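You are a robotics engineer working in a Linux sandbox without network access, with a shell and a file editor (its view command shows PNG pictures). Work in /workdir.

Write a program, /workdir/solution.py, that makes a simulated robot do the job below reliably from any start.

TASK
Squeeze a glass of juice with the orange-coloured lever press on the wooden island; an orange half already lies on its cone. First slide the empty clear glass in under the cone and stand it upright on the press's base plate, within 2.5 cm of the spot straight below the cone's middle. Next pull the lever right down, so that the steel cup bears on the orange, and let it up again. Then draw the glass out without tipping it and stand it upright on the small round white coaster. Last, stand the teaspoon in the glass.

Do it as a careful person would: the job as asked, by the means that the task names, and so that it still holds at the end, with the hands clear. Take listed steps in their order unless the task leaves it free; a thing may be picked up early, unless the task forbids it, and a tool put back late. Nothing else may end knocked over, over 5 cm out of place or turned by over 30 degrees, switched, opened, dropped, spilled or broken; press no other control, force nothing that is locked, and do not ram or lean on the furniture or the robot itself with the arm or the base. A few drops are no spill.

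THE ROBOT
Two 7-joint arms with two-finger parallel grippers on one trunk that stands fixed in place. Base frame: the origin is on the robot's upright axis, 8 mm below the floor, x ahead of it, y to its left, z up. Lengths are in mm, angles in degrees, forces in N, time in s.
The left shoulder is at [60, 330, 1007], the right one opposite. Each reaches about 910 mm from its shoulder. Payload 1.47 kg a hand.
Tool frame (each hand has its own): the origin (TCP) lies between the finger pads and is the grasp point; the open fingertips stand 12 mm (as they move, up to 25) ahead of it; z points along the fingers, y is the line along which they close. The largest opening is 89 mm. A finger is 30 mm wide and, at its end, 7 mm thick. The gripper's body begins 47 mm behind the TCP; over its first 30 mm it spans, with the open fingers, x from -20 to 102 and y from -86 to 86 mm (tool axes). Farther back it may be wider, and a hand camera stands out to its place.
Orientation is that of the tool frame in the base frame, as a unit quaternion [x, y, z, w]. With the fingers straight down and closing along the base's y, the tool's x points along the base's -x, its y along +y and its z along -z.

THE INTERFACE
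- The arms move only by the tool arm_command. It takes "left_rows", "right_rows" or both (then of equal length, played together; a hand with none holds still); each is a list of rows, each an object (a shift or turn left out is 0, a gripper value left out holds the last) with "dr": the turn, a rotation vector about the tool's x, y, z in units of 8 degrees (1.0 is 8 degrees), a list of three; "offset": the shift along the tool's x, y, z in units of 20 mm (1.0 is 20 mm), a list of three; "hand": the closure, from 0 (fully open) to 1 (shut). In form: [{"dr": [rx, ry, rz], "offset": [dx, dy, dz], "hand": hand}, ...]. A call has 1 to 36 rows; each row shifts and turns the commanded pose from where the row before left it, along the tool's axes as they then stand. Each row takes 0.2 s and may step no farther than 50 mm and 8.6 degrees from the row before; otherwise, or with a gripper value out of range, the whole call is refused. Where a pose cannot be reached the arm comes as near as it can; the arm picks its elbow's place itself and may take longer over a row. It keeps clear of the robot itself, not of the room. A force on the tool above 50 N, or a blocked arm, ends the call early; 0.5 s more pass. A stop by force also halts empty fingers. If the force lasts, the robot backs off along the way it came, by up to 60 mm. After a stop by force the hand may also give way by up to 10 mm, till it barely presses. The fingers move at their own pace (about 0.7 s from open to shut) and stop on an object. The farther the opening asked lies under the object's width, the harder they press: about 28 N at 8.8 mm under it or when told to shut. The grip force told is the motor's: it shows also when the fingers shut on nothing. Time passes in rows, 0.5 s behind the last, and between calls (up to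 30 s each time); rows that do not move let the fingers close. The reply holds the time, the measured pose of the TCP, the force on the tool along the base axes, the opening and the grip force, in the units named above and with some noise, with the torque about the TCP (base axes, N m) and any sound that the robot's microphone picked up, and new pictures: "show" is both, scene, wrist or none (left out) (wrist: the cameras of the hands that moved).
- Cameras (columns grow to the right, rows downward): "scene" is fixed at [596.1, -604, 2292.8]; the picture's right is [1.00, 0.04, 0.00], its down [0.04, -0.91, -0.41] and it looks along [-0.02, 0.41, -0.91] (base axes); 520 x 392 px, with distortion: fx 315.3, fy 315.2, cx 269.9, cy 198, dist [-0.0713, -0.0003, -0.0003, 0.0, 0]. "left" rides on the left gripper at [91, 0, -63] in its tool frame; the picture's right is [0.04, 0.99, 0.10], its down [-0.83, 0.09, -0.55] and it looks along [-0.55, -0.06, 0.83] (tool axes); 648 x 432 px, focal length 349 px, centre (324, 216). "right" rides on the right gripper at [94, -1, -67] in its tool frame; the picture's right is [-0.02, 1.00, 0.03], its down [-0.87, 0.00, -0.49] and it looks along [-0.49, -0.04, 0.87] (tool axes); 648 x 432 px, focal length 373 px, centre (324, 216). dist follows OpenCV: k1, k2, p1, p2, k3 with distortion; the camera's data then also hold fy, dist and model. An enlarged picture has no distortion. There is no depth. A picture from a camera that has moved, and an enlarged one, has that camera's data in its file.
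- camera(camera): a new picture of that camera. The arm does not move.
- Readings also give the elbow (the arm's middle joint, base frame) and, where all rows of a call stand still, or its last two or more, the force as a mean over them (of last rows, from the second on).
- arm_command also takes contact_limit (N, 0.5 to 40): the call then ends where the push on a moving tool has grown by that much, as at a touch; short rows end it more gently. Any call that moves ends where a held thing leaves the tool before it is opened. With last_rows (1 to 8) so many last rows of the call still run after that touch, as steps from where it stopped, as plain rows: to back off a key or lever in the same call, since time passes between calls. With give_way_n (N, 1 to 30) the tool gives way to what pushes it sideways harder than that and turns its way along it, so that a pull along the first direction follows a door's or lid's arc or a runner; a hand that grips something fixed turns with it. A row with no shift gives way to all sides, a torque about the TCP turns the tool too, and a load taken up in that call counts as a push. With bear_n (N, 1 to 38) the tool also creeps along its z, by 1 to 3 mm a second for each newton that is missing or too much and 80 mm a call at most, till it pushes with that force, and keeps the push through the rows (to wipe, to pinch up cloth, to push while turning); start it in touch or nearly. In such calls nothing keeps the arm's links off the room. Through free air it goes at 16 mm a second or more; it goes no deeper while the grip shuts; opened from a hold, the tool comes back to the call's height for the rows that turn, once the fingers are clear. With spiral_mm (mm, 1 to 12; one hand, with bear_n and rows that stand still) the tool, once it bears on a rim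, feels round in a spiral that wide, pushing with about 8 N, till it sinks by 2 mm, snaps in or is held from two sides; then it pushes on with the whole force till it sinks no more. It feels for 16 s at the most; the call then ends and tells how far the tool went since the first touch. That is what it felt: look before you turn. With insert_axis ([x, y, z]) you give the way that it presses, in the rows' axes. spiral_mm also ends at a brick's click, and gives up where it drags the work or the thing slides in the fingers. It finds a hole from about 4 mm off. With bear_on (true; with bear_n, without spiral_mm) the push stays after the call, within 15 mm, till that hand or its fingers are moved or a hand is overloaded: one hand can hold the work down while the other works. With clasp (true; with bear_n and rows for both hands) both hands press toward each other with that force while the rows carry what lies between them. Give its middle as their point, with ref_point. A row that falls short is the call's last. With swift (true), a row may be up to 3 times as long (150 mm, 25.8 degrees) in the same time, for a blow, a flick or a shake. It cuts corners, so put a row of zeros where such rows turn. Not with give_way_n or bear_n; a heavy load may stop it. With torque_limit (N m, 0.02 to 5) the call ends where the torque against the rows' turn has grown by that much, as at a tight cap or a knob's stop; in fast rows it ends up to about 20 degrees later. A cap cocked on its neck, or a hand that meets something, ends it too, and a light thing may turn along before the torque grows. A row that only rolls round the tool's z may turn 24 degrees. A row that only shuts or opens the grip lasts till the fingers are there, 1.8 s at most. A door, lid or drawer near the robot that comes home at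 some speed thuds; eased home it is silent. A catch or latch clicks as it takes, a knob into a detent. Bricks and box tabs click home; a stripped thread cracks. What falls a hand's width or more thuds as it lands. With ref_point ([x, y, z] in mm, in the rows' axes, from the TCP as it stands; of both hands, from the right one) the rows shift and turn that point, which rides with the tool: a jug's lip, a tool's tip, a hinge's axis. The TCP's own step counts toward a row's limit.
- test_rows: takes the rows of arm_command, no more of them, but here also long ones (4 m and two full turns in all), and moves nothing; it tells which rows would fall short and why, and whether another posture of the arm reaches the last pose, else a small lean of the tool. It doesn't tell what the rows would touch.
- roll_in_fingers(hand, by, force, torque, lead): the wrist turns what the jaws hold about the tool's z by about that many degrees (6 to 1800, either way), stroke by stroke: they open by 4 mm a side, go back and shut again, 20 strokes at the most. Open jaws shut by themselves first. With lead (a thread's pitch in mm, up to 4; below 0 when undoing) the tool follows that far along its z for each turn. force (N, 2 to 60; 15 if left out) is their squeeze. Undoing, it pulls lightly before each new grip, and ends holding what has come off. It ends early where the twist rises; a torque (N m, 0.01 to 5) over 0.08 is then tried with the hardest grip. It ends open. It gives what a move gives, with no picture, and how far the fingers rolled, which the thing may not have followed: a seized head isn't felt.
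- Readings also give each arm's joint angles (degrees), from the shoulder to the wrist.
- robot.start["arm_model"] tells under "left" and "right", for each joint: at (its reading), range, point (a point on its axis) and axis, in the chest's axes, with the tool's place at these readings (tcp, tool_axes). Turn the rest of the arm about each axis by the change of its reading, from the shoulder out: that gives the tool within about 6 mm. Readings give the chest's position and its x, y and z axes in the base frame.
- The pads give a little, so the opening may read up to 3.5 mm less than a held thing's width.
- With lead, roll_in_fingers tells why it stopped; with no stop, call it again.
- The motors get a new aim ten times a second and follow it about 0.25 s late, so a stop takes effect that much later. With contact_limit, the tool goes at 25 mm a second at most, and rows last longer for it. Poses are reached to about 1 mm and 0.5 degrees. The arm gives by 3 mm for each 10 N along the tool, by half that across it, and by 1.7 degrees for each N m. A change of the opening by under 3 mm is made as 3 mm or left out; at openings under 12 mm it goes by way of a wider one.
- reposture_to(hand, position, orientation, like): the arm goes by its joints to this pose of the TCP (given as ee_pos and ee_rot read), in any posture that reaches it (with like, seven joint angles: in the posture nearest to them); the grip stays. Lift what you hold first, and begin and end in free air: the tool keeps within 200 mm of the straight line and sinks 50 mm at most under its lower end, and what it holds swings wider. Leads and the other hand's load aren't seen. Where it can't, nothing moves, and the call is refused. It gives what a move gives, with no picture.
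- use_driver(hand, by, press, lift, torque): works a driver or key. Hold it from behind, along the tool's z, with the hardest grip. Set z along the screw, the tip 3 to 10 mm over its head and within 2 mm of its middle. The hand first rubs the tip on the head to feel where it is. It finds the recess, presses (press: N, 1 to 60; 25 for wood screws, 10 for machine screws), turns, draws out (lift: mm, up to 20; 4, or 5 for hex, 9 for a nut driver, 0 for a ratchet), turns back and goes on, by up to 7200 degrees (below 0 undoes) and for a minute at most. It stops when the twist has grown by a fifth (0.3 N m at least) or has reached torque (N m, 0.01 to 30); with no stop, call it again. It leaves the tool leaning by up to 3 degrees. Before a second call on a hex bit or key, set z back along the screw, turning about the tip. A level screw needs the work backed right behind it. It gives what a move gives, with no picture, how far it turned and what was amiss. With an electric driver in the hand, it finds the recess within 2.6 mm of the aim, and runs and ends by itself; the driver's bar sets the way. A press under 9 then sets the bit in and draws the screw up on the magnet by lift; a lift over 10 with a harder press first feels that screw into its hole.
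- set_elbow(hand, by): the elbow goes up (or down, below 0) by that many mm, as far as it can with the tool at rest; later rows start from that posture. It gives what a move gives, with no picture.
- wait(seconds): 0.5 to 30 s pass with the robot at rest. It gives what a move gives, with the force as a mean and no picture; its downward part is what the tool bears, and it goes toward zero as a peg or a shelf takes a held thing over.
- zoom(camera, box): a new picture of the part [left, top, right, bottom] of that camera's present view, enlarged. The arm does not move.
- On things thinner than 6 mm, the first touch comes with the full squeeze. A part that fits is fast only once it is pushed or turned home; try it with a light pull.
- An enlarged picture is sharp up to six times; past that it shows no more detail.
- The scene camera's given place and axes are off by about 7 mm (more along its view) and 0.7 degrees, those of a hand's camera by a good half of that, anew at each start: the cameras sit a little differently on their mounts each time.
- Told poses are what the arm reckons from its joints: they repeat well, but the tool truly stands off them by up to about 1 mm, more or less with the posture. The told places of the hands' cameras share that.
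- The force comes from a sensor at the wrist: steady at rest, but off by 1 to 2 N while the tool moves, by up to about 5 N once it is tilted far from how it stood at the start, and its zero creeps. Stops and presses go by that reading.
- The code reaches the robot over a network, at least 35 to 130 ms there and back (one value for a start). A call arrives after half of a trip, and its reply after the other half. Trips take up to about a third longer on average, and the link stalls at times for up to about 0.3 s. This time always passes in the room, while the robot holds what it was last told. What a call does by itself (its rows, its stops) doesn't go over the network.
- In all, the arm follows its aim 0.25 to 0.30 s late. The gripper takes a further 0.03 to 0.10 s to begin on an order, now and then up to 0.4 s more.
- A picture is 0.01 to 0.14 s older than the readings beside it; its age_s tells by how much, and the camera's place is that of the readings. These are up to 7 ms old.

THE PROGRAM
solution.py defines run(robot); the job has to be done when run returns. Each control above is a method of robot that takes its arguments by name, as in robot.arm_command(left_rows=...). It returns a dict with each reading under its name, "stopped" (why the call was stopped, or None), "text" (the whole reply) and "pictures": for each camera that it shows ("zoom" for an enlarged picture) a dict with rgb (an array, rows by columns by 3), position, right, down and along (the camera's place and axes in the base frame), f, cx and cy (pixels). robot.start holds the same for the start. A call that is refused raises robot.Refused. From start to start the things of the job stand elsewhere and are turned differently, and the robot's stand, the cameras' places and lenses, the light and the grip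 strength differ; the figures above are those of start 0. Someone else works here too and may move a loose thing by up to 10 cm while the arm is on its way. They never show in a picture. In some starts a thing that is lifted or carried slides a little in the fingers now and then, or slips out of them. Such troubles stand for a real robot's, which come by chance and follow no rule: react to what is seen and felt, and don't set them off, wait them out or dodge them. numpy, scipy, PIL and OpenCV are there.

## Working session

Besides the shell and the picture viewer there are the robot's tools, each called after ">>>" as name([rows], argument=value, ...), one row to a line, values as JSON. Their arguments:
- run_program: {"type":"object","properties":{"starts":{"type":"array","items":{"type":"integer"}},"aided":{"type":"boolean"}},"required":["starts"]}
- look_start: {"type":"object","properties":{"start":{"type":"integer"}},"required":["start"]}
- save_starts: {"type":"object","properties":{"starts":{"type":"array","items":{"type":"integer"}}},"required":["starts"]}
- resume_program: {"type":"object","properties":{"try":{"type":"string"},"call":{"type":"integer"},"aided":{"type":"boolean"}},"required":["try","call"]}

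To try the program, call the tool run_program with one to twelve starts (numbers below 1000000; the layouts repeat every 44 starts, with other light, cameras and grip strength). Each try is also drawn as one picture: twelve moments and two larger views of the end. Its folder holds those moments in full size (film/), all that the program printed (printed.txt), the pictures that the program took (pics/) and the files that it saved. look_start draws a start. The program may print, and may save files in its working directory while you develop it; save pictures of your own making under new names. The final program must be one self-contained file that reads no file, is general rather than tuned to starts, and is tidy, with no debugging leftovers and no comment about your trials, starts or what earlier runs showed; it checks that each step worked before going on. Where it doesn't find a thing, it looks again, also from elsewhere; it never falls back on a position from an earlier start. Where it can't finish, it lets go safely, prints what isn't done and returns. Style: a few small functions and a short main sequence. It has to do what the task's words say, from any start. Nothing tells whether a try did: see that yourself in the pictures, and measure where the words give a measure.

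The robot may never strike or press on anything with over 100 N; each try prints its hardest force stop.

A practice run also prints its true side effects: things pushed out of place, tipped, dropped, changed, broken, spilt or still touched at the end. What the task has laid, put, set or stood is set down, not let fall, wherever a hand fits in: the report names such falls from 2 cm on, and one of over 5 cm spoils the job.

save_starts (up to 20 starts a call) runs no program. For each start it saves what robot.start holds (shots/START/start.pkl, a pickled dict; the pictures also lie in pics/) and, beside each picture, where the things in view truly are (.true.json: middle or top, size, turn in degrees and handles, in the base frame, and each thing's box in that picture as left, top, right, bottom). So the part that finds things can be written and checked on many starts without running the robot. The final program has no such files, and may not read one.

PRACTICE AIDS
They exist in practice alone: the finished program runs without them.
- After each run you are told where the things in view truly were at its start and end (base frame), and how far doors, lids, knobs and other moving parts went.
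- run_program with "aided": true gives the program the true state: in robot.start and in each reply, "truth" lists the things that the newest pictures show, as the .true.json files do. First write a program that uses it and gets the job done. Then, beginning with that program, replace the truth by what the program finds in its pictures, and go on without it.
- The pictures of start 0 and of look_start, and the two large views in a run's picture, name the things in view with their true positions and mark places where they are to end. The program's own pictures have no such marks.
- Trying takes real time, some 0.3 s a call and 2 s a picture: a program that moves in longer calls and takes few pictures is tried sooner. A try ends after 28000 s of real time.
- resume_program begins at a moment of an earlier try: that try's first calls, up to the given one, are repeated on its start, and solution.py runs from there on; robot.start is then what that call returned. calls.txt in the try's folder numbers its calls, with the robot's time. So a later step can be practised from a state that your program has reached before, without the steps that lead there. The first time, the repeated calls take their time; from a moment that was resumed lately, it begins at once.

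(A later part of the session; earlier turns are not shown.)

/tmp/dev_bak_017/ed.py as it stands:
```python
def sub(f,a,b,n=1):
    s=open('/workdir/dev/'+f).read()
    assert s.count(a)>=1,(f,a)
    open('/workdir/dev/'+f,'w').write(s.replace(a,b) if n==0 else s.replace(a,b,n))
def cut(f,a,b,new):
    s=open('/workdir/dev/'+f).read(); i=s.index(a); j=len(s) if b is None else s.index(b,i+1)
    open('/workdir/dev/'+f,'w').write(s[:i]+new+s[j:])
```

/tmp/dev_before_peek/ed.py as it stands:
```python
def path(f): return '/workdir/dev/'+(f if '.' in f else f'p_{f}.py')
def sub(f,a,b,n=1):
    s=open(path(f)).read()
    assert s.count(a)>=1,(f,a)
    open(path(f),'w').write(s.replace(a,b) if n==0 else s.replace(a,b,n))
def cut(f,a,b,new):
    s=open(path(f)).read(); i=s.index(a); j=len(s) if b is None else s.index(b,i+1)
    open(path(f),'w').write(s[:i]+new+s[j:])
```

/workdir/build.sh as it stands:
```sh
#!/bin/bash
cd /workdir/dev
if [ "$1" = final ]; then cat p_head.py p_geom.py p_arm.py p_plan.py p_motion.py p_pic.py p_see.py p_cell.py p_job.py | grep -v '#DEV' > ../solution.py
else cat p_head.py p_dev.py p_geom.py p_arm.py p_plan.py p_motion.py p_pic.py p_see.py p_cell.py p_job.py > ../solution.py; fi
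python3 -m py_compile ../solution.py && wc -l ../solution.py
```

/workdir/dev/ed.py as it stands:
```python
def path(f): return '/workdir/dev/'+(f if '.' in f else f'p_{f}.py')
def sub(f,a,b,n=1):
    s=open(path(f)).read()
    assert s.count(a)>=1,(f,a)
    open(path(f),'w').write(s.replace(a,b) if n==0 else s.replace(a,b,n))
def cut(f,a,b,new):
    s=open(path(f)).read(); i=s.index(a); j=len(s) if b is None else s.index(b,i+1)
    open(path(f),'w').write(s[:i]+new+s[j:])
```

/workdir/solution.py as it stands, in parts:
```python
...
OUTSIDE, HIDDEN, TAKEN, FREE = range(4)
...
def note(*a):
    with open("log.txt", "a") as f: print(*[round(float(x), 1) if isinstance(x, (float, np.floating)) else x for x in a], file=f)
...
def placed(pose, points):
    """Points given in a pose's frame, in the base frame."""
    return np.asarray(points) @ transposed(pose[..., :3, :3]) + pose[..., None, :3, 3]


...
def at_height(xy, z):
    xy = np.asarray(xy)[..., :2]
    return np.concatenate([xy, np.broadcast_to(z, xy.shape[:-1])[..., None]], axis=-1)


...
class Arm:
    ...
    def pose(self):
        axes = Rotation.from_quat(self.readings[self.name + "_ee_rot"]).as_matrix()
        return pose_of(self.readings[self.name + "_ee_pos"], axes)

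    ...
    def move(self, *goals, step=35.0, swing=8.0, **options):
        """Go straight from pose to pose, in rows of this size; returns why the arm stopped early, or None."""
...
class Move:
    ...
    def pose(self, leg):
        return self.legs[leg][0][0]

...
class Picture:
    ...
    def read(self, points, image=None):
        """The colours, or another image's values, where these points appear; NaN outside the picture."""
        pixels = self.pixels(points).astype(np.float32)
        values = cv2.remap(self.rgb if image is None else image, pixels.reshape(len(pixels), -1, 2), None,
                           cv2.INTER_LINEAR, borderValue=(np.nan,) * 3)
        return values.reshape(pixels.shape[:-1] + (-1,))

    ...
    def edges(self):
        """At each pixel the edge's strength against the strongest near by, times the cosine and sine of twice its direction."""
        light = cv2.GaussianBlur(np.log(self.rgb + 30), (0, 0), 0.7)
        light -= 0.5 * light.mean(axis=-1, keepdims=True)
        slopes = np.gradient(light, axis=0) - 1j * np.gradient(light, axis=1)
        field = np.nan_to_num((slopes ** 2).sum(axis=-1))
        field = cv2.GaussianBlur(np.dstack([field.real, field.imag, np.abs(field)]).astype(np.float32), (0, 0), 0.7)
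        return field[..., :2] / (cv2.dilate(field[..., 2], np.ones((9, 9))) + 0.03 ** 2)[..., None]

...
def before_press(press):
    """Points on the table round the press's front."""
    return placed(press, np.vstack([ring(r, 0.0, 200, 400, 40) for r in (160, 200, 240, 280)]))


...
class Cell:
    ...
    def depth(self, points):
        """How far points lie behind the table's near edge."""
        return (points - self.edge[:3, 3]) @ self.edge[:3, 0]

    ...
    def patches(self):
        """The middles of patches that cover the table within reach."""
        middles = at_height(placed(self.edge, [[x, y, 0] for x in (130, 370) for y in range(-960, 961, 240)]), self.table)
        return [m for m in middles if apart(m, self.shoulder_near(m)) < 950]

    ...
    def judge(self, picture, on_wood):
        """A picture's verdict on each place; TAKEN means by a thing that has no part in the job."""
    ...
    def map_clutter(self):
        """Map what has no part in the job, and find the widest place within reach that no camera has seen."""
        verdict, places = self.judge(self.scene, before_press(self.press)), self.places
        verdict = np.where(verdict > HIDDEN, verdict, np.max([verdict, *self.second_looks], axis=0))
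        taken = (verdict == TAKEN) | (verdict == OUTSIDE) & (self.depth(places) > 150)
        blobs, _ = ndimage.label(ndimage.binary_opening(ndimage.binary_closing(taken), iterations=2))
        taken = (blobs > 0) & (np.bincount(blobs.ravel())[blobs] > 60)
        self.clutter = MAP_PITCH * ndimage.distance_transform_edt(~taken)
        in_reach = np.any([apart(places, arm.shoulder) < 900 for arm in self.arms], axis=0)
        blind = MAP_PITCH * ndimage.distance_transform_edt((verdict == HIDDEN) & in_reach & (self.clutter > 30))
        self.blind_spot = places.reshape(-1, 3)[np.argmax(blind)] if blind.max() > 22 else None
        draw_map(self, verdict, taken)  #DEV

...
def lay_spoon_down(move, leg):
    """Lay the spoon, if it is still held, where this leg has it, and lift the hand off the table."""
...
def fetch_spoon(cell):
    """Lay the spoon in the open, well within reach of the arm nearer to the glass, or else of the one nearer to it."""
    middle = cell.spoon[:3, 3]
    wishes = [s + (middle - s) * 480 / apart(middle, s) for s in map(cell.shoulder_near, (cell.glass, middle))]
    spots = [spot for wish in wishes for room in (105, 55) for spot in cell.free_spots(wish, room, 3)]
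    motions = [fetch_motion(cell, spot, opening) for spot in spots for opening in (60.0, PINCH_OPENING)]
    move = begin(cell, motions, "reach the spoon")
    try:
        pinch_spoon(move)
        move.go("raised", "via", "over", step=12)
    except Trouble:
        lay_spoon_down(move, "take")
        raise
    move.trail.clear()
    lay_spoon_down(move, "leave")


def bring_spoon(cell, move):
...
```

```bash
cd /workdir && python3 - <<'E'
exec(open('dev/ed.py').read())
sub('job','''    lay_spoon_down(move, "leave")
''','''    lay_spoon_down(move, "leave")
    cell.spoon = move.pose("leave") @ np.linalg.inv(move.pose("take")) @ cell.spoon
''')
sub('pic','''At each pixel the edge's strength against the strongest near by, times the cosine and sine of twice its direction.''','''Each pixel's edge against the strongest near by, times the cosine and sine of twice its direction.''')
sub('cell','''        middles = at_height(placed(self.edge, [[x, y, 0] for x in (130, 370) for y in range(-960, 961, 240)]), self.table)
''','''        middles = placed(self.edge, [[x, y, self.table] for x in (130, 370) for y in range(-960, 961, 240)])
''')
sub('cell','''        verdict, places = self.judge(self.scene, before_press(self.press)), self.places
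        verdict = np.where(verdict > HIDDEN, verdict, np.max([verdict, *self.second_looks], axis=0))
        taken = (verdict == TAKEN) | (verdict == OUTSIDE) & (self.depth(places) > 150)
''','''        first, places = self.judge(self.scene, before_press(self.press)), self.places
        verdict = np.where(first > HIDDEN, first, np.max([first, *self.second_looks], axis=0))
        taken = (verdict == TAKEN) | (first == OUTSIDE) & (verdict != FREE) & (self.depth(places) > 150)
''')
E
./build.sh final; python3 - <<'E'
import ast,re,collections
s=open('/workdir/solution.py').read(); t=ast.parse(s)
names=set()
for n in ast.walk(t):
    if isinstance(n,(ast.FunctionDef,ast.ClassDef)): names.add(n.name)
for n in t.body:
    if isinstance(n,ast.Assign):
        names|={x.id for x in ast.walk(n) if isinstance(x,ast.Name) and isinstance(x.ctx,ast.Store)}
print('unused',[n for n in names if len(re.findall(r'\b'+n+r'\b',s))<2])
for f in ast.walk(t):
    if isinstance(f,ast.FunctionDef):
        st={x.id for x in ast.walk(f) if isinstance(x,ast.Name) and isinstance(x.ctx,ast.Store)}|{a.arg for a in f.args.args}
        ld={x.id for x in ast.walk(f) if isinstance(x,ast.Name) and isinstance(x.ctx,ast.Load)}
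        if st-ld-{'_'}: print(f.name,st-ld-{'_'})
        if f.end_lineno-f.lineno>24: print('long',f.name,f.end_lineno-f.lineno)
print(max(map(len,s.split('\n'))), 'note(' in s, 'truth' in s, '\n\n\n\n' in s)
E
./build.sh
```

```text
1549 ../solution.py
unused []
long risk 26
like_press {'size'}
like_coaster {'size'}
motion {'arm'}
motion {'arm'}
motion {'arm'}
motion {'arm'}
120 False False True
1589 ../solution.py
```

>>> run_program(starts=[64,65,66,68,69,70,71,72,73,74,75,111])

```text
start 64: the program ran to its end; ended at 382 s after 224 calls; force stops 0; side effects: none; picture: runs/028_start64/film.png
truly, at the start (base frame, mm): juice glass middle [633.0, 76.0, 953.0], turned -125.0 degrees; citrus press cup stand top [663.0, 253.0, 928.0], turned 152.0 degrees; citrus press lever middle [732.0, 315.0, 1423.0], turned to -0.0 degrees (shut 0.0, open 85.0); coaster middle [761.0, -232.0, 913.0], turned 129.0 degrees; teaspoon middle [610.0, -102.0, 913.0], turned -155.0 degrees; juice glass top [633.0, 76.0, 918.0], turned -125.0 degrees; citrus press cup middle [666.0, 259.0, 1203.0], slid to 0.0 (shut 0.0, open 78.0); orange half middle [663.0, 253.0, 1100.0], turned 82.0 degrees; citrus press middle [672.0, 271.0, 1097.0], turned -28.0 degrees
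truly, at the end (base frame, mm): juice glass middle [761.0, -232.0, 959.0], turned -160.0 degrees; citrus press cup stand top [663.0, 253.0, 928.0], turned 152.0 degrees; citrus press lever middle [732.0, 315.0, 1423.0], turned to -0.0 degrees (shut 0.0, open 85.0); coaster middle [761.0, -232.0, 913.0], turned 129.0 degrees; teaspoon middle [768.0, -221.0, 977.0], turned -121.0 degrees; juice glass top [761.0, -232.0, 924.0], turned -160.0 degrees
truly, parts that move: citrus press lever turns from 0 (shut) to 85 (open) degrees: -0 at the start, -0 to 85 on the way, -0 at the end; citrus press cup slides from 0 (shut) to 78 (open) mm: 0 at the start, 0 to 77 on the way, 0 at the end; cutlery drawer slides from 0 (shut) to 360 (open) mm: 0 at the start, 0 to 0 on the way, 0 at the end; utensil drawer slides from 0 (shut) to 360 (open) mm: 0 at the start, 0 to 0 on the way, 0 at the end; kitchen scale tare button slides from 0 (shut) to 2 (open) mm: -0 at the start, -0 to -0 on the way, -0 at the end; wrap drawer slides from 0 (shut) to 360 (open) mm: 0 at the start, 0 to 0 on the way, 0 at the end; spice drawer slides from 0 (shut) to 360 (open) mm: 33.4 at the start, 33.4 to 33.4 on the way, 33.4 at the end; baking drawer slides from 0 (shut) to 360 (open) mm: 68.1 at the start, 68.1 to 68.1 on the way, 68.1 at the end
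The job is done.

start 65: the program ran to its end; ended at 389 s after 231 calls; force stops 0; side effects: none; picture: runs/028_start65/film.png
truly, at the start (base frame, mm): juice glass middle [352.0, -131.0, 951.0], turned -104.0 degrees; citrus press cup stand top [478.0, 189.0, 927.0], turned 176.0 degrees; citrus press lever middle [516.0, 274.0, 1422.0], turned to -0.0 degrees (shut 0.0, open 85.0); coaster middle [422.0, -39.0, 912.0], turned -140.0 degrees; teaspoon middle [368.0, -284.0, 912.0], turned -29.0 degrees; juice glass top [352.0, -131.0, 917.0], turned -104.0 degrees; citrus press cup middle [478.0, 196.0, 1202.0], slid to 0.0 (shut 0.0, open 78.0); orange half middle [478.0, 189.0, 1099.0], turned 106.0 degrees; citrus press middle [479.0, 209.0, 1096.0], turned -4.0 degrees
truly, at the end (base frame, mm): juice glass middle [423.0, -41.0, 956.0], turned -131.0 degrees; citrus press cup stand top [478.0, 190.0, 927.0], turned 176.0 degrees; citrus press lever middle [516.0, 274.0, 1422.0], turned to -0.0 degrees (shut 0.0, open 85.0); coaster middle [422.0, -39.0, 912.0], turned -140.0 degrees; teaspoon middle [420.0, -56.0, 977.0], turned 76.0 degrees; juice glass top [423.0, -41.0, 923.0], turned -131.0 degrees
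truly, parts that move: citrus press lever turns from 0 (shut) to 85 (open) degrees: -0 at the start, -0 to 84.5 on the way, -0 at the end; citrus press cup slides from 0 (shut) to 78 (open) mm: 0 at the start, 0 to 76.5 on the way, 0 at the end; salad spinner crank turns from 0 (shut) to 360 (open) degrees: -0 at the start, -0 to -0 on the way, -0 at the end; cutlery drawer slides from 0 (shut) to 360 (open) mm: 63.1 at the start, 63.1 to 63.1 on the way, 63.1 at the end; utensil drawer slides from 0 (shut) to 360 (open) mm: 65.9 at the start, 65.9 to 65.9 on the way, 65.9 at the end; wrap drawer slides from 0 (shut) to 360 (open) mm: 0 at the start, 0 to 0 on the way, 0 at the end; spice drawer slides from 0 (shut) to 360 (open) mm: 0 at the start, 0 to 0 on the way, 0 at the end
The job is done.

start 66: the program ran to its end; ended at 361 s after 220 calls; force stops 0; side effects: none; picture: runs/028_start66/film.png
truly, at the start (base frame, mm): juice glass middle [529.0, 82.0, 940.0], turned 49.0 degrees; citrus press cup stand top [696.0, 282.0, 913.0], turned 160.0 degrees; citrus press lever middle [755.0, 353.0, 1409.0], turned to -0.0 degrees (shut 0.0, open 85.0); coaster middle [681.0, -331.0, 898.0], turned -38.0 degrees; teaspoon middle [481.0, -173.0, 899.0], turned 79.0 degrees; juice glass top [529.0, 82.0, 904.0], turned 49.0 degrees; citrus press cup middle [698.0, 288.0, 1188.0], slid to 0.0 (shut 0.0, open 78.0); orange half middle [696.0, 282.0, 1085.0], turned 90.0 degrees
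truly, at the end (base frame, mm): juice glass middle [686.0, -332.0, 946.0], turned -28.0 degrees; citrus press cup stand top [696.0, 282.0, 913.0], turned 160.0 degrees; citrus press lever middle [755.0, 353.0, 1409.0], turned to -0.0 degrees (shut 0.0, open 85.0); coaster middle [681.0, -331.0, 898.0], turned -38.0 degrees; teaspoon middle [696.0, -340.0, 965.0], turned 139.0 degrees; juice glass top [686.0, -332.0, 910.0], turned -28.0 degrees
truly, parts that move: citrus press lever turns from 0 (shut) to 85 (open) degrees: -0 at the start, -0 to 85 on the way, -0 at the end; citrus press cup slides from 0 (shut) to 78 (open) mm: 0 at the start, 0 to 77 on the way, 0 at the end; cutlery drawer slides from 0 (shut) to 360 (open) mm: 0 at the start, 0 to 0 on the way, 0 at the end; utensil drawer slides from 0 (shut) to 360 (open) mm: 0 at the start, 0 to 0 on the way, 0 at the end; spice drawer slides from 0 (shut) to 360 (open) mm: 0 at the start, 0 to 0 on the way, 0 at the end; kitchen scale tare button slides from 0 (shut) to 2 (open) mm: -0 at the start, -0 to -0 on the way, -0 at the end
The job is done.

start 68: the program ran to its end; ended at 356 s after 227 calls; force stops 0; side effects: none; picture: runs/028_start68/film.png
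truly, at the start (base frame, mm): juice glass middle [343.0, -162.0, 948.0], turned 87.0 degrees; citrus press cup stand top [515.0, 74.0, 923.0], turned 148.0 degrees; citrus press lever middle [588.0, 131.0, 1419.0], turned to -0.0 degrees (shut 0.0, open 85.0); coaster middle [540.0, -210.0, 908.0], turned -53.0 degrees; teaspoon middle [524.0, -423.0, 908.0], turned 7.0 degrees; juice glass top [343.0, -162.0, 914.0], turned 87.0 degrees; citrus press cup middle [518.0, 80.0, 1198.0], slid to 0.0 (shut 0.0, open 78.0); orange half middle [515.0, 74.0, 1095.0], turned 78.0 degrees; citrus press middle [526.0, 91.0, 1093.0], turned -32.0 degrees; rice beaker middle [644.0, -262.0, 955.0], turned 80.0 degrees
truly, at the end (base frame, mm): juice glass middle [542.0, -211.0, 954.0], turned 9.0 degrees; citrus press lever middle [588.0, 131.0, 1419.0], turned to -0.0 degrees (shut 0.0, open 85.0); coaster middle [540.0, -210.0, 908.0], turned -53.0 degrees; teaspoon middle [545.0, -199.0, 972.0], turned -105.0 degrees; juice glass top [542.0, -211.0, 920.0], turned 9.0 degrees
truly, parts that move: citrus press lever turns from 0 (shut) to 85 (open) degrees: -0 at the start, -0 to 85 on the way, -0 at the end; citrus press cup slides from 0 (shut) to 78 (open) mm: 0 at the start, 0 to 77 on the way, 0 at the end; salad spinner crank turns from 0 (shut) to 360 (open) degrees: -0 at the start, -0 to -0 on the way, -0 at the end; spice drawer slides from 0 (shut) to 360 (open) mm: 0 at the start, 0 to 0 on the way, 0 at the end; kitchen scale tare button slides from 0 (shut) to 2 (open) mm: -0 at the start, -0 to -0 on the way, -0 at the end; baking drawer slides from 0 (shut) to 360 (open) mm: 0 at the start, 0 to 0 on the way, 0 at the end; cutlery drawer slides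 from 0 (shut) to 360 (open) mm: 0 at the start, 0 to 0 on the way, 0 at the end; utensil drawer slides from 0 (shut) to 360 (open) mm: 0 at the start, 0 to 0 on the way, 0 at the end
The job is done.

start 69: the program ran to its end; ended at 367 s after 218 calls; force stops 0; side effects: none; picture: runs/028_start69/film.png
truly, at the start (base frame, mm): juice glass middle [415.0, 68.0, 936.0], turned -17.0 degrees; citrus press cup stand top [586.0, 274.0, 911.0], turned 175.0 degrees; citrus press lever middle [626.0, 358.0, 1407.0], turned to -0.0 degrees (shut 0.0, open 85.0); coaster middle [607.0, -15.0, 896.0], turned -170.0 degrees; teaspoon middle [397.0, -178.0, 896.0], turned -86.0 degrees; juice glass top [415.0, 68.0, 902.0], turned -17.0 degrees; citrus press cup middle [587.0, 280.0, 1186.0], slid to 0.0 (shut 0.0, open 78.0); orange half middle [586.0, 274.0, 1083.0], turned 105.0 degrees; citrus press middle [588.0, 294.0, 1081.0], turned -5.0 degrees
truly, at the end (base frame, mm): juice glass middle [608.0, -12.0, 942.0], turned -41.0 degrees; citrus press cup stand top [587.0, 274.0, 911.0], turned 175.0 degrees; citrus press lever middle [626.0, 358.0, 1407.0], turned to -0.0 degrees (shut 0.0, open 85.0); coaster middle [607.0, -15.0, 896.0], turned -170.0 degrees; teaspoon middle [612.0, 0.0, 961.0], turned -105.0 degrees; juice glass top [608.0, -12.0, 908.0], turned -41.0 degrees
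truly, parts that move: citrus press lever turns from 0 (shut) to 85 (open) degrees: -0 at the start, -0 to 85 on the way, -0 at the end; citrus press cup slides from 0 (shut) to 78 (open) mm: 0 at the start, 0 to 77 on the way, 0 at the end; cutlery drawer slides from 0 (shut) to 360 (open) mm: 0 at the start, 0 to 0 on the way, 0 at the end; utensil drawer slides from 0 (shut) to 360 (open) mm: 0 at the start, 0 to 0 on the way, 0 at the end; wrap drawer slides from 0 (shut) to 360 (open) mm: 0 at the start, 0 to 0 on the way, 0 at the end; spice drawer slides from 0 (shut) to 360 (open) mm: 41.7 at the start, 41.7 to 41.7 on the way, 41.7 at the end
The job is done.

start 70: the program ran to its end; ended at 400 s after 232 calls; force stops 0; side effects: none; picture: runs/028_start70/film.png
truly, at the start (base frame, mm): juice glass middle [607.0, -247.0, 951.0], turned -71.0 degrees; citrus press cup stand top [743.0, 229.0, 926.0], turned 167.0 degrees; citrus press lever middle [794.0, 306.0, 1421.0], turned to -0.0 degrees (shut 0.0, open 85.0); coaster middle [813.0, -95.0, 911.0], turned 167.0 degrees; teaspoon middle [706.0, -346.0, 911.0], turned -54.0 degrees; juice glass top [607.0, -247.0, 916.0], turned -71.0 degrees; citrus press cup middle [744.0, 235.0, 1201.0], slid to 0.0 (shut 0.0, open 78.0); orange half middle [743.0, 229.0, 1098.0], turned 97.0 degrees
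truly, at the end (base frame, mm): juice glass middle [810.0, -94.0, 957.0], turned -77.0 degrees; citrus press cup stand top [743.0, 229.0, 926.0], turned 167.0 degrees; citrus press lever middle [794.0, 306.0, 1421.0], turned to -0.0 degrees (shut 0.0, open 85.0); coaster middle [813.0, -95.0, 911.0], turned 167.0 degrees; teaspoon middle [795.0, -106.0, 981.0], turned 40.0 degrees; juice glass top [810.0, -94.0, 922.0], turned -77.0 degrees
truly, parts that move: citrus press lever turns from 0 (shut) to 85 (open) degrees: -0 at the start, -0 to 85 on the way, -0 at the end; citrus press cup slides from 0 (shut) to 78 (open) mm: 0 at the start, 0 to 77 on the way, 0 at the end; cutlery drawer slides from 0 (shut) to 360 (open) mm: 55.5 at the start, 55.5 to 55.5 on the way, 55.5 at the end; utensil drawer slides from 0 (shut) to 360 (open) mm: 65.9 at the start, 65.9 to 65.9 on the way, 65.9 at the end; kitchen scale tare button slides from 0 (shut) to 2 (open) mm: -0 at the start, -0 to -0 on the way, -0 at the end; spice drawer slides from 0 (shut) to 360 (open) mm: 0 at the start, 0 to 0 on the way, 0 at the end
The job is done.

start 71: the program ran to its end; ended at 532 s after 294 calls; force stops 0; side effects: none; picture: runs/028_start71/film.png
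truly, at the start (base frame, mm): juice glass middle [719.0, 63.0, 939.0], turned -106.0 degrees; citrus press cup stand top [757.0, 414.0, 915.0], turned 179.0 degrees; citrus press lever middle [791.0, 500.0, 1411.0], turned to -0.0 degrees (shut 0.0, open 85.0); coaster middle [881.0, -99.0, 900.0], turned 74.0 degrees; teaspoon middle [849.0, 51.0, 900.0], turned 100.0 degrees; juice glass top [719.0, 63.0, 906.0], turned -106.0 degrees; citrus press cup middle [757.0, 420.0, 1190.0], slid to 0.0 (shut 0.0, open 78.0)
truly, at the end (base frame, mm): juice glass middle [875.0, -96.0, 945.0], turned -145.0 degrees; citrus press lever middle [791.0, 500.0, 1411.0], turned to -0.0 degrees (shut 0.0, open 85.0); coaster middle [881.0, -99.0, 900.0], turned 74.0 degrees; teaspoon middle [886.0, -102.0, 963.0], turned 150.0 degrees; juice glass top [875.0, -96.0, 911.0], turned -145.0 degrees
truly, parts that move: citrus press lever turns from 0 (shut) to 85 (open) degrees: -0 at the start, -0 to 85 on the way, -0 at the end; citrus press cup slides from 0 (shut) to 78 (open) mm: 0 at the start, 0 to 77 on the way, 0 at the end; cutlery drawer slides from 0 (shut) to 360 (open) mm: 0 at the start, 0 to 0 on the way, 0 at the end; utensil drawer slides from 0 (shut) to 360 (open) mm: 0 at the start, 0 to 0 on the way, 0 at the end; kitchen scale tare button slides from 0 (shut) to 2 (open) mm: -0 at the start, -0 to -0 on the way, -0 at the end; spice drawer slides from 0 (shut) to 360 (open) mm: 0 at the start, 0 to 0 on the way, 0 at the end
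Trouble: the left hand got no proper grip
The job is done.

start 72: the program ran to its end; ended at 415 s after 243 calls; force stops 0; side effects: none; picture: runs/028_start72/film.png
truly, at the start (base frame, mm): juice glass middle [602.0, 48.0, 936.0], turned -93.0 degrees; citrus press cup stand top [649.0, 398.0, 910.0], turned 178.0 degrees; citrus press lever middle [683.0, 484.0, 1406.0], turned to -0.0 degrees (shut 0.0, open 85.0); coaster middle [732.0, -41.0, 895.0], turned -130.0 degrees; teaspoon middle [450.0, -122.0, 895.0], turned 145.0 degrees; juice glass top [602.0, 48.0, 901.0], turned -93.0 degrees; citrus press cup middle [649.0, 404.0, 1185.0], slid to 0.0 (shut 0.0, open 78.0); orange half middle [649.0, 398.0, 1082.0], turned 108.0 degrees; citrus press middle [649.0, 418.0, 1079.0], turned -2.0 degrees
truly, at the end (base frame, mm): juice glass middle [729.0, -41.0, 942.0], turned -124.0 degrees; citrus press cup stand top [649.0, 398.0, 910.0], turned 178.0 degrees; citrus press lever middle [683.0, 484.0, 1406.0], turned to -0.0 degrees (shut 0.0, open 85.0); coaster middle [732.0, -41.0, 895.0], turned -130.0 degrees; teaspoon middle [739.0, -48.0, 962.0], turned 147.0 degrees; juice glass top [729.0, -41.0, 906.0], turned -124.0 degrees
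truly, parts that move: citrus press lever turns from 0 (shut) to 85 (open) degrees: -0 at the start, -0 to 85 on the way, -0 at the end; citrus press cup slides from 0 (shut) to 78 (open) mm: 0 at the start, 0 to 77 on the way, 0 at the end; cutlery drawer slides from 0 (shut) to 360 (open) mm: 0 at the start, 0 to 0 on the way, 0 at the end; utensil drawer slides from 0 (shut) to 360 (open) mm: 0 at the start, 0 to 0 on the way, 0 at the end; spice drawer slides from 0 (shut) to 360 (open) mm: 0 at the start, 0 to 0 on the way, 0 at the end; wrap drawer slides from 0 (shut) to 360 (open) mm: 0 at the start, 0 to 0 on the way, 0 at the end; kitchen scale tare button slides from 0 (shut) to 2 (open) mm: -0 at the start, -0 to -0 on the way, -0 at the end
Trouble: the left arm stopped: stopped in row 10 (left hand): the held thing left the tool; the commanded pose is now the measured one
The job is done.

start 73: the program ran to its end; ended at 474 s after 272 calls; force stops 0; side effects: none; picture: runs/028_start73/film.png
truly, at the start (base frame, mm): juice glass middle [633.0, -200.0, 946.0], turned 176.0 degrees; citrus press cup stand top [721.0, 185.0, 921.0], turned 166.0 degrees; citrus press lever middle [774.0, 261.0, 1417.0], turned to -0.0 degrees (shut 0.0, open 85.0); coaster middle [721.0, -397.0, 906.0], turned 28.0 degrees; teaspoon middle [835.0, -223.0, 906.0], turned 112.0 degrees; juice glass top [633.0, -200.0, 912.0], turned 176.0 degrees; citrus press cup middle [723.0, 191.0, 1196.0], slid to 0.0 (shut 0.0, open 78.0); orange half middle [721.0, 185.0, 1093.0], turned 96.0 degrees
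truly, at the end (base frame, mm): juice glass middle [721.0, -394.0, 951.0], turned 156.0 degrees; citrus press cup stand top [721.0, 185.0, 921.0], turned 165.0 degrees; citrus press lever middle [774.0, 261.0, 1417.0], turned to -0.0 degrees (shut 0.0, open 85.0); coaster middle [721.0, -397.0, 906.0], turned 28.0 degrees; teaspoon middle [724.0, -405.0, 970.0], turned 107.0 degrees; juice glass top [721.0, -394.0, 917.0], turned 156.0 degrees
truly, parts that move: citrus press lever turns from 0 (shut) to 85 (open) degrees: -0 at the start, -0 to 85 on the way, -0 at the end; citrus press cup slides from 0 (shut) to 78 (open) mm: 0 at the start, 0 to 77 on the way, 0 at the end; cutlery drawer slides from 0 (shut) to 360 (open) mm: 65.1 at the start, 65.1 to 65.1 on the way, 65.1 at the end; spice drawer slides from 0 (shut) to 360 (open) mm: 0 at the start, 0 to 0 on the way, 0 at the end; baking drawer slides from 0 (shut) to 360 (open) mm: 0 at the start, 0 to 0 on the way, 0 at the end; utensil drawer slides from 0 (shut) to 360 (open) mm: 0 at the start, 0 to 0 on the way, 0 at the end; kitchen scale tare button slides from 0 (shut) to 2 (open) mm: -0 at the start, -0 to -0 on the way, -0 at the end
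Trouble: the right hand got no proper grip
The job is done.

start 74: the program ran to its end; ended at 434 s after 247 calls; force stops 0; side effects: none; picture: runs/028_start74/film.png
truly, at the start (base frame, mm): juice glass middle [562.0, -163.0, 952.0], turned 110.0 degrees; citrus press cup stand top [720.0, 173.0, 927.0], turned 174.0 degrees; citrus press lever middle [761.0, 256.0, 1423.0], turned to -0.0 degrees (shut 0.0, open 85.0); coaster middle [668.0, -370.0, 912.0], turned -5.0 degrees; teaspoon middle [661.0, -193.0, 912.0], turned -105.0 degrees; juice glass top [562.0, -163.0, 918.0], turned 110.0 degrees; citrus press cup middle [721.0, 179.0, 1202.0], slid to 0.0 (shut 0.0, open 78.0); orange half middle [720.0, 173.0, 1099.0], turned 104.0 degrees
truly, at the end (base frame, mm): juice glass middle [665.0, -366.0, 958.0], turned 83.0 degrees; citrus press cup stand top [720.0, 173.0, 927.0], turned 174.0 degrees; citrus press lever middle [761.0, 256.0, 1423.0], turned to -0.0 degrees (shut 0.0, open 85.0); coaster middle [668.0, -370.0, 912.0], turned -5.0 degrees; teaspoon middle [661.0, -377.0, 976.0], turned 70.0 degrees; juice glass top [665.0, -366.0, 924.0], turned 83.0 degrees
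truly, parts that move: citrus press lever turns from 0 (shut) to 85 (open) degrees: -0 at the start, -0 to 85 on the way, -0 at the end; citrus press cup slides from 0 (shut) to 78 (open) mm: 0 at the start, 0 to 77 on the way, 0 at the end; spice drawer slides from 0 (shut) to 360 (open) mm: 29 at the start, 29 to 29 on the way, 29 at the end; utensil drawer slides from 0 (shut) to 360 (open) mm: 0 at the start, 0 to 0 on the way, 0 at the end; kitchen scale tare button slides from 0 (shut) to 2 (open) mm: -0 at the start, -0 to -0 on the way, -0 at the end; wrap drawer slides from 0 (shut) to 360 (open) mm: 0 at the start, 0 to 0 on the way, 0 at the end; cutlery drawer slides from 0 (shut) to 360 (open) mm: 59 at the start, 59 to 59 on the way, 59 at the end; baking drawer slides from 0 (shut) to 360 (open) mm: 71.7 at the start, 71.7 to 71.7 on the way, 71.7 at the end
Trouble: the right arm stopped: stopped in row 5 (right hand): the held thing left the tool; the commanded pose is now the measured one
The job is done.

start 75: the program ran to its end; ended at 391 s after 224 calls; force stops 0; side effects: none; picture: runs/028_start75/film.png
truly, at the start (base frame, mm): juice glass middle [402.0, -75.0, 936.0], turned -157.0 degrees; citrus press cup stand top [459.0, 416.0, 909.0], turned 148.0 degrees; citrus press lever middle [533.0, 473.0, 1405.0], turned to -0.0 degrees (shut 0.0, open 85.0); coaster middle [662.0, -100.0, 894.0], turned 121.0 degrees; teaspoon middle [462.0, -218.0, 895.0], turned -140.0 degrees; juice glass top [402.0, -75.0, 900.0], turned -157.0 degrees; citrus press cup middle [463.0, 421.0, 1184.0], slid to 0.0 (shut 0.0, open 78.0); orange half middle [459.0, 416.0, 1081.0], turned 78.0 degrees; citrus press middle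 [470.0, 433.0, 1079.0], turned -32.0 degrees
truly, at the end (base frame, mm): juice glass middle [661.0, -100.0, 942.0], turned 151.0 degrees; citrus press cup stand top [459.0, 416.0, 909.0], turned 148.0 degrees; citrus press lever middle [533.0, 473.0, 1405.0], turned to -0.0 degrees (shut 0.0, open 85.0); coaster middle [662.0, -100.0, 894.0], turned 121.0 degrees; teaspoon middle [681.0, -106.0, 966.0], turned 165.0 degrees; juice glass top [661.0, -100.0, 906.0], turned 151.0 degrees
truly, parts that move: citrus press lever turns from 0 (shut) to 85 (open) degrees: -0 at the start, -0 to 85 on the way, -0 at the end; citrus press cup slides from 0 (shut) to 78 (open) mm: 0 at the start, 0 to 77 on the way, 0 at the end; cutlery drawer slides from 0 (shut) to 360 (open) mm: 0 at the start, 0 to 0 on the way, 0 at the end; spice drawer slides from 0 (shut) to 360 (open) mm: 0 at the start, 0 to 0 on the way, 0 at the end; utensil drawer slides from 0 (shut) to 360 (open) mm: 0 at the start, 0 to 0 on the way, 0 at the end; kitchen scale tare button slides from 0 (shut) to 2 (open) mm: -0 at the start, -0 to -0 on the way, -0 at the end; wrap drawer slides from 0 (shut) to 360 (open) mm: 0 at the start, 0 to 0 on the way, 0 at the end
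The job is done.

start 111: the program ran to its end; ended at 405 s after 234 calls; force stops 0; side effects: none; picture: runs/028_start111/film.png
truly, at the start (base frame, mm): juice glass middle [420.0, -481.0, 940.0], turned -157.0 degrees; citrus press cup stand top [649.0, -306.0, 915.0], turned 103.0 degrees; citrus press lever middle [741.0, -318.0, 1411.0], turned to -0.0 degrees (shut 0.0, open 85.0); coaster middle [467.0, -823.0, 900.0], turned 86.0 degrees; teaspoon middle [251.0, -678.0, 900.0], turned -168.0 degrees; citrus press cup middle [655.0, -305.0, 1190.0], slid to 0.0 (shut 0.0, open 78.0); orange half middle [649.0, -306.0, 1087.0], turned 33.0 degrees; citrus press middle [669.0, -302.0, 1085.0], turned -77.0 degrees
truly, at the end (base frame, mm): juice glass middle [468.0, -824.0, 945.0], turned 129.0 degrees; citrus press cup stand top [649.0, -306.0, 915.0], turned 103.0 degrees; citrus press lever middle [741.0, -318.0, 1411.0], turned to -0.0 degrees (shut 0.0, open 85.0); coaster middle [467.0, -823.0, 900.0], turned 86.0 degrees; teaspoon middle [480.0, -827.0, 963.0], turned 167.0 degrees
truly, parts that move: citrus press lever turns from 0 (shut) to 85 (open) degrees: -0 at the start, -0 to 85 on the way, -0 at the end; citrus press cup slides from 0 (shut) to 78 (open) mm: 0 at the start, 0 to 77 on the way, 0 at the end; cutlery drawer slides from 0 (shut) to 360 (open) mm: 0 at the start, 0 to 0 on the way, 0 at the end; utensil drawer slides from 0 (shut) to 360 (open) mm: 0 at the start, 0 to 0 on the way, 0 at the end; spice drawer slides from 0 (shut) to 360 (open) mm: 0 at the start, 0 to 0 on the way, 0 at the end; wrap drawer slides from 0 (shut) to 360 (open) mm: 0 at the start, 0 to 0 on the way, 0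 at the end; kitchen scale tare button slides from 0 (shut) to 2 (open) mm: -0 at the start, -0 to -0 on the way, -0 at the end
The job is done.
```

```bash
cd /workdir && cat build.sh lg.sh && ls && wc -l dev/*.py
```

```text
#!/bin/bash
cd /workdir/dev
if [ "$1" = final ]; then cat p_head.py p_geom.py p_arm.py p_plan.py p_motion.py p_pic.py p_see.py p_cell.py p_job.py | grep -v '#DEV' > ../solution.py
else cat p_head.py p_dev.py p_geom.py p_arm.py p_plan.py p_motion.py p_pic.py p_see.py p_cell.py p_job.py > ../solution.py; fi
python3 -m py_compile ../solution.py && wc -l ../solution.py
#!/bin/bash
# lg.sh run start from-pattern [n]
awk "/$3/{p=1} p{print}" /workdir/runs/$1_start$2/log.txt | grep -v -E "^park" | sed 's/the force on the tool changed by as much as was asked; /contact/' | cut -c1-140 | head -${4:-40}
__pycache__
bak
build.sh
dev
lg.sh
mont.py
pics
runs
shots
slips.py
solution.py
start0
summ.py
tab.py
true.py
    36 dev/base.py
    42 dev/data.py
    33 dev/e1.py
    35 dev/e2.py
    25 dev/e2b.py
    38 dev/e2c.py
    21 dev/e3.py
    50 dev/e4.py
    42 dev/e5.py
     8 dev/ed.py
    37 dev/kin.py
    22 dev/kin0.py
     7 dev/meas.py
    44 dev/offline.py
   149 dev/p_arm.py
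   269 dev/p_cell.py
    14 dev/p_dev.py
   101 dev/p_geom.py
    58 dev/p_head.py
   331 dev/p_job.py
   136 dev/p_motion.py
    88 dev/p_pic.py
   186 dev/p_plan.py
   257 dev/p_see.py
    23 dev/t_edge.py
    10 dev/t_edge2.py
    29 dev/t_finger.py
    19 dev/t_juice.py
    21 dev/t_near.py
     6 dev/t_press.py
    30 dev/t_rim.py
    14 dev/t_spoonhand.py
    13 dev/t_tiles.py
     7 dev/truth.py
  2201 total
```

```bash
cd /workdir && for s in 71 73; do echo "=== $s"; ./lg.sh 028 $s "STEP put_spoon" 60; done
```

```text
=== 71
STEP put_spoon_in_glass 392.8
NOPLAN spoon_motion
plan fetch_motion left 11.4 400 [-0.88, 0.06, 0.61, 0.72, -0.64, -0.29]
      see spoon hand [849.6  51.8 898. ] off [ 2.9 -0.6] h -80.3 size 0.962 score 0.66
   near [847.5  16.1 945.1] w 60.1 F [ 0.2 -0.1  0.5]
      see spoon hand [850.   49.4 898. ] off [ 0.3 -2.4] h -80.5 size 0.949 score 0.12
      > 412.6 ['stopped in row 5 (left hand): contact']
   touch 1.6 [ 0.  -0.3  1.2]
   grip 0.0 17.0 [-0.1 -0.2  2.9]
TROUBLE the left hand got no proper grip
      see press scene [755.4 433.  898. ] off [0.  0.1] h -1.1 size 0.991 score 0.76
      see glass scene [875.7 -93.7 903.5] off [2.2 1.5] h 0.0 size 0.932 score 0.30
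      see coaster scene [879.7 -98.6 898. ] off [-0.  0.] h 0.0 size 1.039 score 0.71
      see spoon scene [792.5  20.5 898. ] off [-57.4 -28.9] h -32.5 size 0.970 score 0.54
STEP put_spoon_in_glass 434.5
NOPLAN spoon_motion
plan fetch_motion left 2.2 400 [-0.64, 0.44, -0.03, 0.13, -0.1, -0.79]
      see spoon hand [795.6  20.7 898. ] off [3.1 0.2] h -32.7 size 0.970 score 0.61
   near [811.7  11.6 948.8] w 59.5 F [ 0.2  0.1 -0.2]
      see spoon hand [793.9  19.1 898. ] off [-1.6 -1.6] h -30.1 size 0.981 score 0.14
      > 453.7 ['stopped in row 5 (left hand): contact']
   touch 2.1 [0.  0.1 0.9]
   grip 13.3 22.9 [0.1 0.  0.1]
   raised [810.2   9.1 942.5] w 13.3 F [ 0.   0.  -0.4]
   via [659.  -96.3 941.8] w 13.3 F [ 0.1  0.2 -0.1]
   over [ 672.8 -131.4  941.5] w 13.3 F [-0.1  0.  -0.3]
      > 465.7 ['stopped in row 8 (left hand): contact']
      see press scene [755.1 432.6 898. ] off [-0.3 -0.2] h -0.4 size 0.988 score 0.76
      see glass scene [875.2 -95.4 903.5] off [-0.6 -1.7] h 0.0 size 0.986 score 0.52
      see coaster scene [879.7 -98.6 898. ] off [ 0.  -0.1] h 0.0 size 1.038 score 0.71
      see spoon scene [ 654.7 -122.8  898. ] off [-3.2  0.1] h -32.2 size 0.972 score 0.55
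STEP put_spoon_in_glass 484.0
plan spoon_motion right 2.7 400 [0.08, -0.96, 0.44, -0.14, 0.25, 0.28]
      see spoon hand [ 656.3 -123.7  898. ] off [ 1.6 -0.9] h -33.0 size 0.963 score 0.54
   near [ 691.6 -147.1  956.1] w 36.0 F [0.9 0.3 0.1]
      see spoon hand [ 656.1 -122.9  898. ] off [-0.2  0.8] h -32.6 size 0.960 score 0.43
      > 499.5 ['stopped in row 7 (right hand): contact']
   touch -0.2 [0.5 0.  0.9]
   grip 13.3 23.2 [0.7 0.  0.3]
   raised [ 693.1 -146.9 1000.8] w 13.3 F [ 0.9  0.4 -0.4]
   via [ 780.9 -116.9 1120.3] w 13.3 F [ 0.3  1.  -0.4]
      see glass scene [873.6 -95.3 903.5] off [-1.5  0.1] h 0.0 size 1.009 score 0.62
   over [ 864.5  -91.  1122.7] w 13.3 F [ 0.2  1.5 -0.3]
      see glass scene [878.6 -95.9 903.5] off [ 3.4 -0.5] h 0.0 size 0.920 score 0.03
      > 516.5 ['stopped in row 30 (right hand): contact']
   in True -2.6 [0.5 1.4 0.5] 12.7
   back [ 792.7  -57.7 1052.5] w 30.1 F [ 0.4  1.3 -0.2]
   clear [ 766.1  -45.3 1101. ] w 30.1 F [ 0.2  1.6 -0.3]
      see press scene [755.4 433.1 898. ] off [-0.1  0.3] h -1.0 size 0.990 score 0.76
      see glass scene [873.6 -95.3 903.5] off [-1.6  0.1] h 0.0 size 1.010 score 0.54
      see coaster scene [879.7 -98.6 898. ] off [0. 0.] h 0.0 size 1.037 score 0.69
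=== 73
STEP put_spoon_in_glass 345.0
NOPLAN spoon_motion
plan fetch_motion right 10.3 400 [-0.65, 0.44, 0.53, 0.8, -0.67, 0.81]
      see spoon hand [ 834.8 -221.9  904. ] off [4.6 3. ] h -68.0 size 1.004 score 0.98
   near [ 847.6 -258.6  956.3] w 59.7 F [ 0.1  0.5 -0.2]
      see spoon hand [ 834.4 -222.9  904. ] off [-0.4 -1. ] h -67.2 size 0.997 score 0.14
      > 362.4 ['stopped in row 7 (right hand): contact']
   touch 1.6 [ 0.3 -0.2  0.6]
   grip 0.0 22.4 [ 0.  -0.1  3.7]
TROUBLE the right hand got no proper grip
      see press scene [724.9 201.2 904. ] off [-0.2 -0.1] h -14.6 size 0.983 score 0.60
      see glass scene [ 717.5 -395.8  909.5] off [0.  0.1] h 0.0 size 1.007 score 0.72
      see coaster scene [ 718.1 -398.3  904. ] off [ 0.  -0.1] h 0.0 size 0.955 score 0.59
      see spoon scene [ 798.6 -259.7  904. ] off [-35.8 -36.9] h -38.5 size 0.969 score 0.83
STEP put_spoon_in_glass 384.2
NOPLAN spoon_motion
plan fetch_motion right 2.3 400 [-0.5, -0.62, 0.07, -0.47, -0.04, -0.76]
      see spoon hand [ 802.9 -258.6  904. ] off [4.3 1.2] h -38.7 size 0.965 score 0.77
   near [ 805.4 -261.9  955.8] w 59.7 F [ 0.1  0.1 -0.3]
      see spoon hand [ 804.1 -259.   904. ] off [ 1.2 -0.4] h -38.3 size 0.974 score 0.66
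      > 400.6 ['stopped in row 6 (right hand): contact']
   touch 1.4 [-0.2 -0.4  0.9]
   grip 13.6 27.8 [-0.2  0.1  0.3]
   raised [ 807.2 -261.6  949.2] w 13.6 F [ 0.  -0.1 -0.1]
   via [ 651.4 -237.5  950.3] w 13.6 F [ 0.4 -0.2 -0.1]
   over [ 646.3 -197.3  949.9] w 13.6 F [ 0.3  0.  -0.1]
      > 411.9 ['stopped in row 8 (right hand): contact']
      see press scene [724.9 201.1 904. ] off [-0.3 -0.3] h -15.0 size 0.982 score 0.59
      see glass scene [ 717.5 -395.8  909.5] off [-0. -0.] h 0.0 size 1.008 score 0.72
      see coaster scene [ 718.2 -398.3  904. ] off [ 0.1 -0. ] h 0.0 size 0.956 score 0.58
      see spoon scene [ 639. -198.  904.] off [-3.8 -3.5] h -35.8 size 0.973 score 0.77
STEP put_spoon_in_glass 427.5
plan spoon_motion right 1.8 400 [0.46, -0.55, 0.45, -0.4, -0.38, 0.56]
      see spoon hand [ 641.6 -194.9  904. ] off [2.7 3.1] h -36.3 size 0.987 score 0.99
   near [ 678.4 -221.5  964. ] w 36.0 F [ 0.  -0.2  0.4]
      see spoon hand [ 641.9 -194.9  904. ] off [0.2 0. ] h -36.1 size 0.998 score 0.84
      > 442.6 ['stopped in row 8 (right hand): contact']
   touch -0.1 [0. 0. 1.]
   grip 13.3 27.9 [0.1 0.2 0.7]
   raised [ 678.4 -222.  1003.9] w 13.3 F [ 0.2 -0.1 -0.2]
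   via [ 690.8 -286.4 1130.6] w 13.3 F [ 0.2 -0.1 -0.1]
      see glass scene [ 717.5 -395.8  909.5] off [0. 0.] h 0.0 size 1.009 score 0.72
   over [ 713.4 -386.  1130.9] w 13.3 F [ 0.7 -0.1 -0.2]
      see glass scene [ 717.5 -394.1  909.5] off [0.  1.7] h 0.0 size 1.054 score 0.24
      > 459.5 ['stopped in row 29 (right hand): contact']
   in True -0.9 [ 0.9 -0.2  0.6] 13.3
   back [ 689.8 -310.3 1064.6] w 30.4 F [ 0.5  0.1 -0.3]
   clear [ 680.7 -282.  1114.6] w 30.4 F [ 0.6  0.2 -0.1]
      see press scene [724.9 201.2 904. ] off [-0.2 -0.1] h -14.5 size 0.980 score 0.60
      see glass scene [ 717.5 -395.8  909.5] off [0. 0.] h 0.0 size 1.007 score 0.69
      see coaster scene [ 718.2 -398.4  904. ] off [ 0. -0.] h 0.0 size 0.955 score 0.58
```

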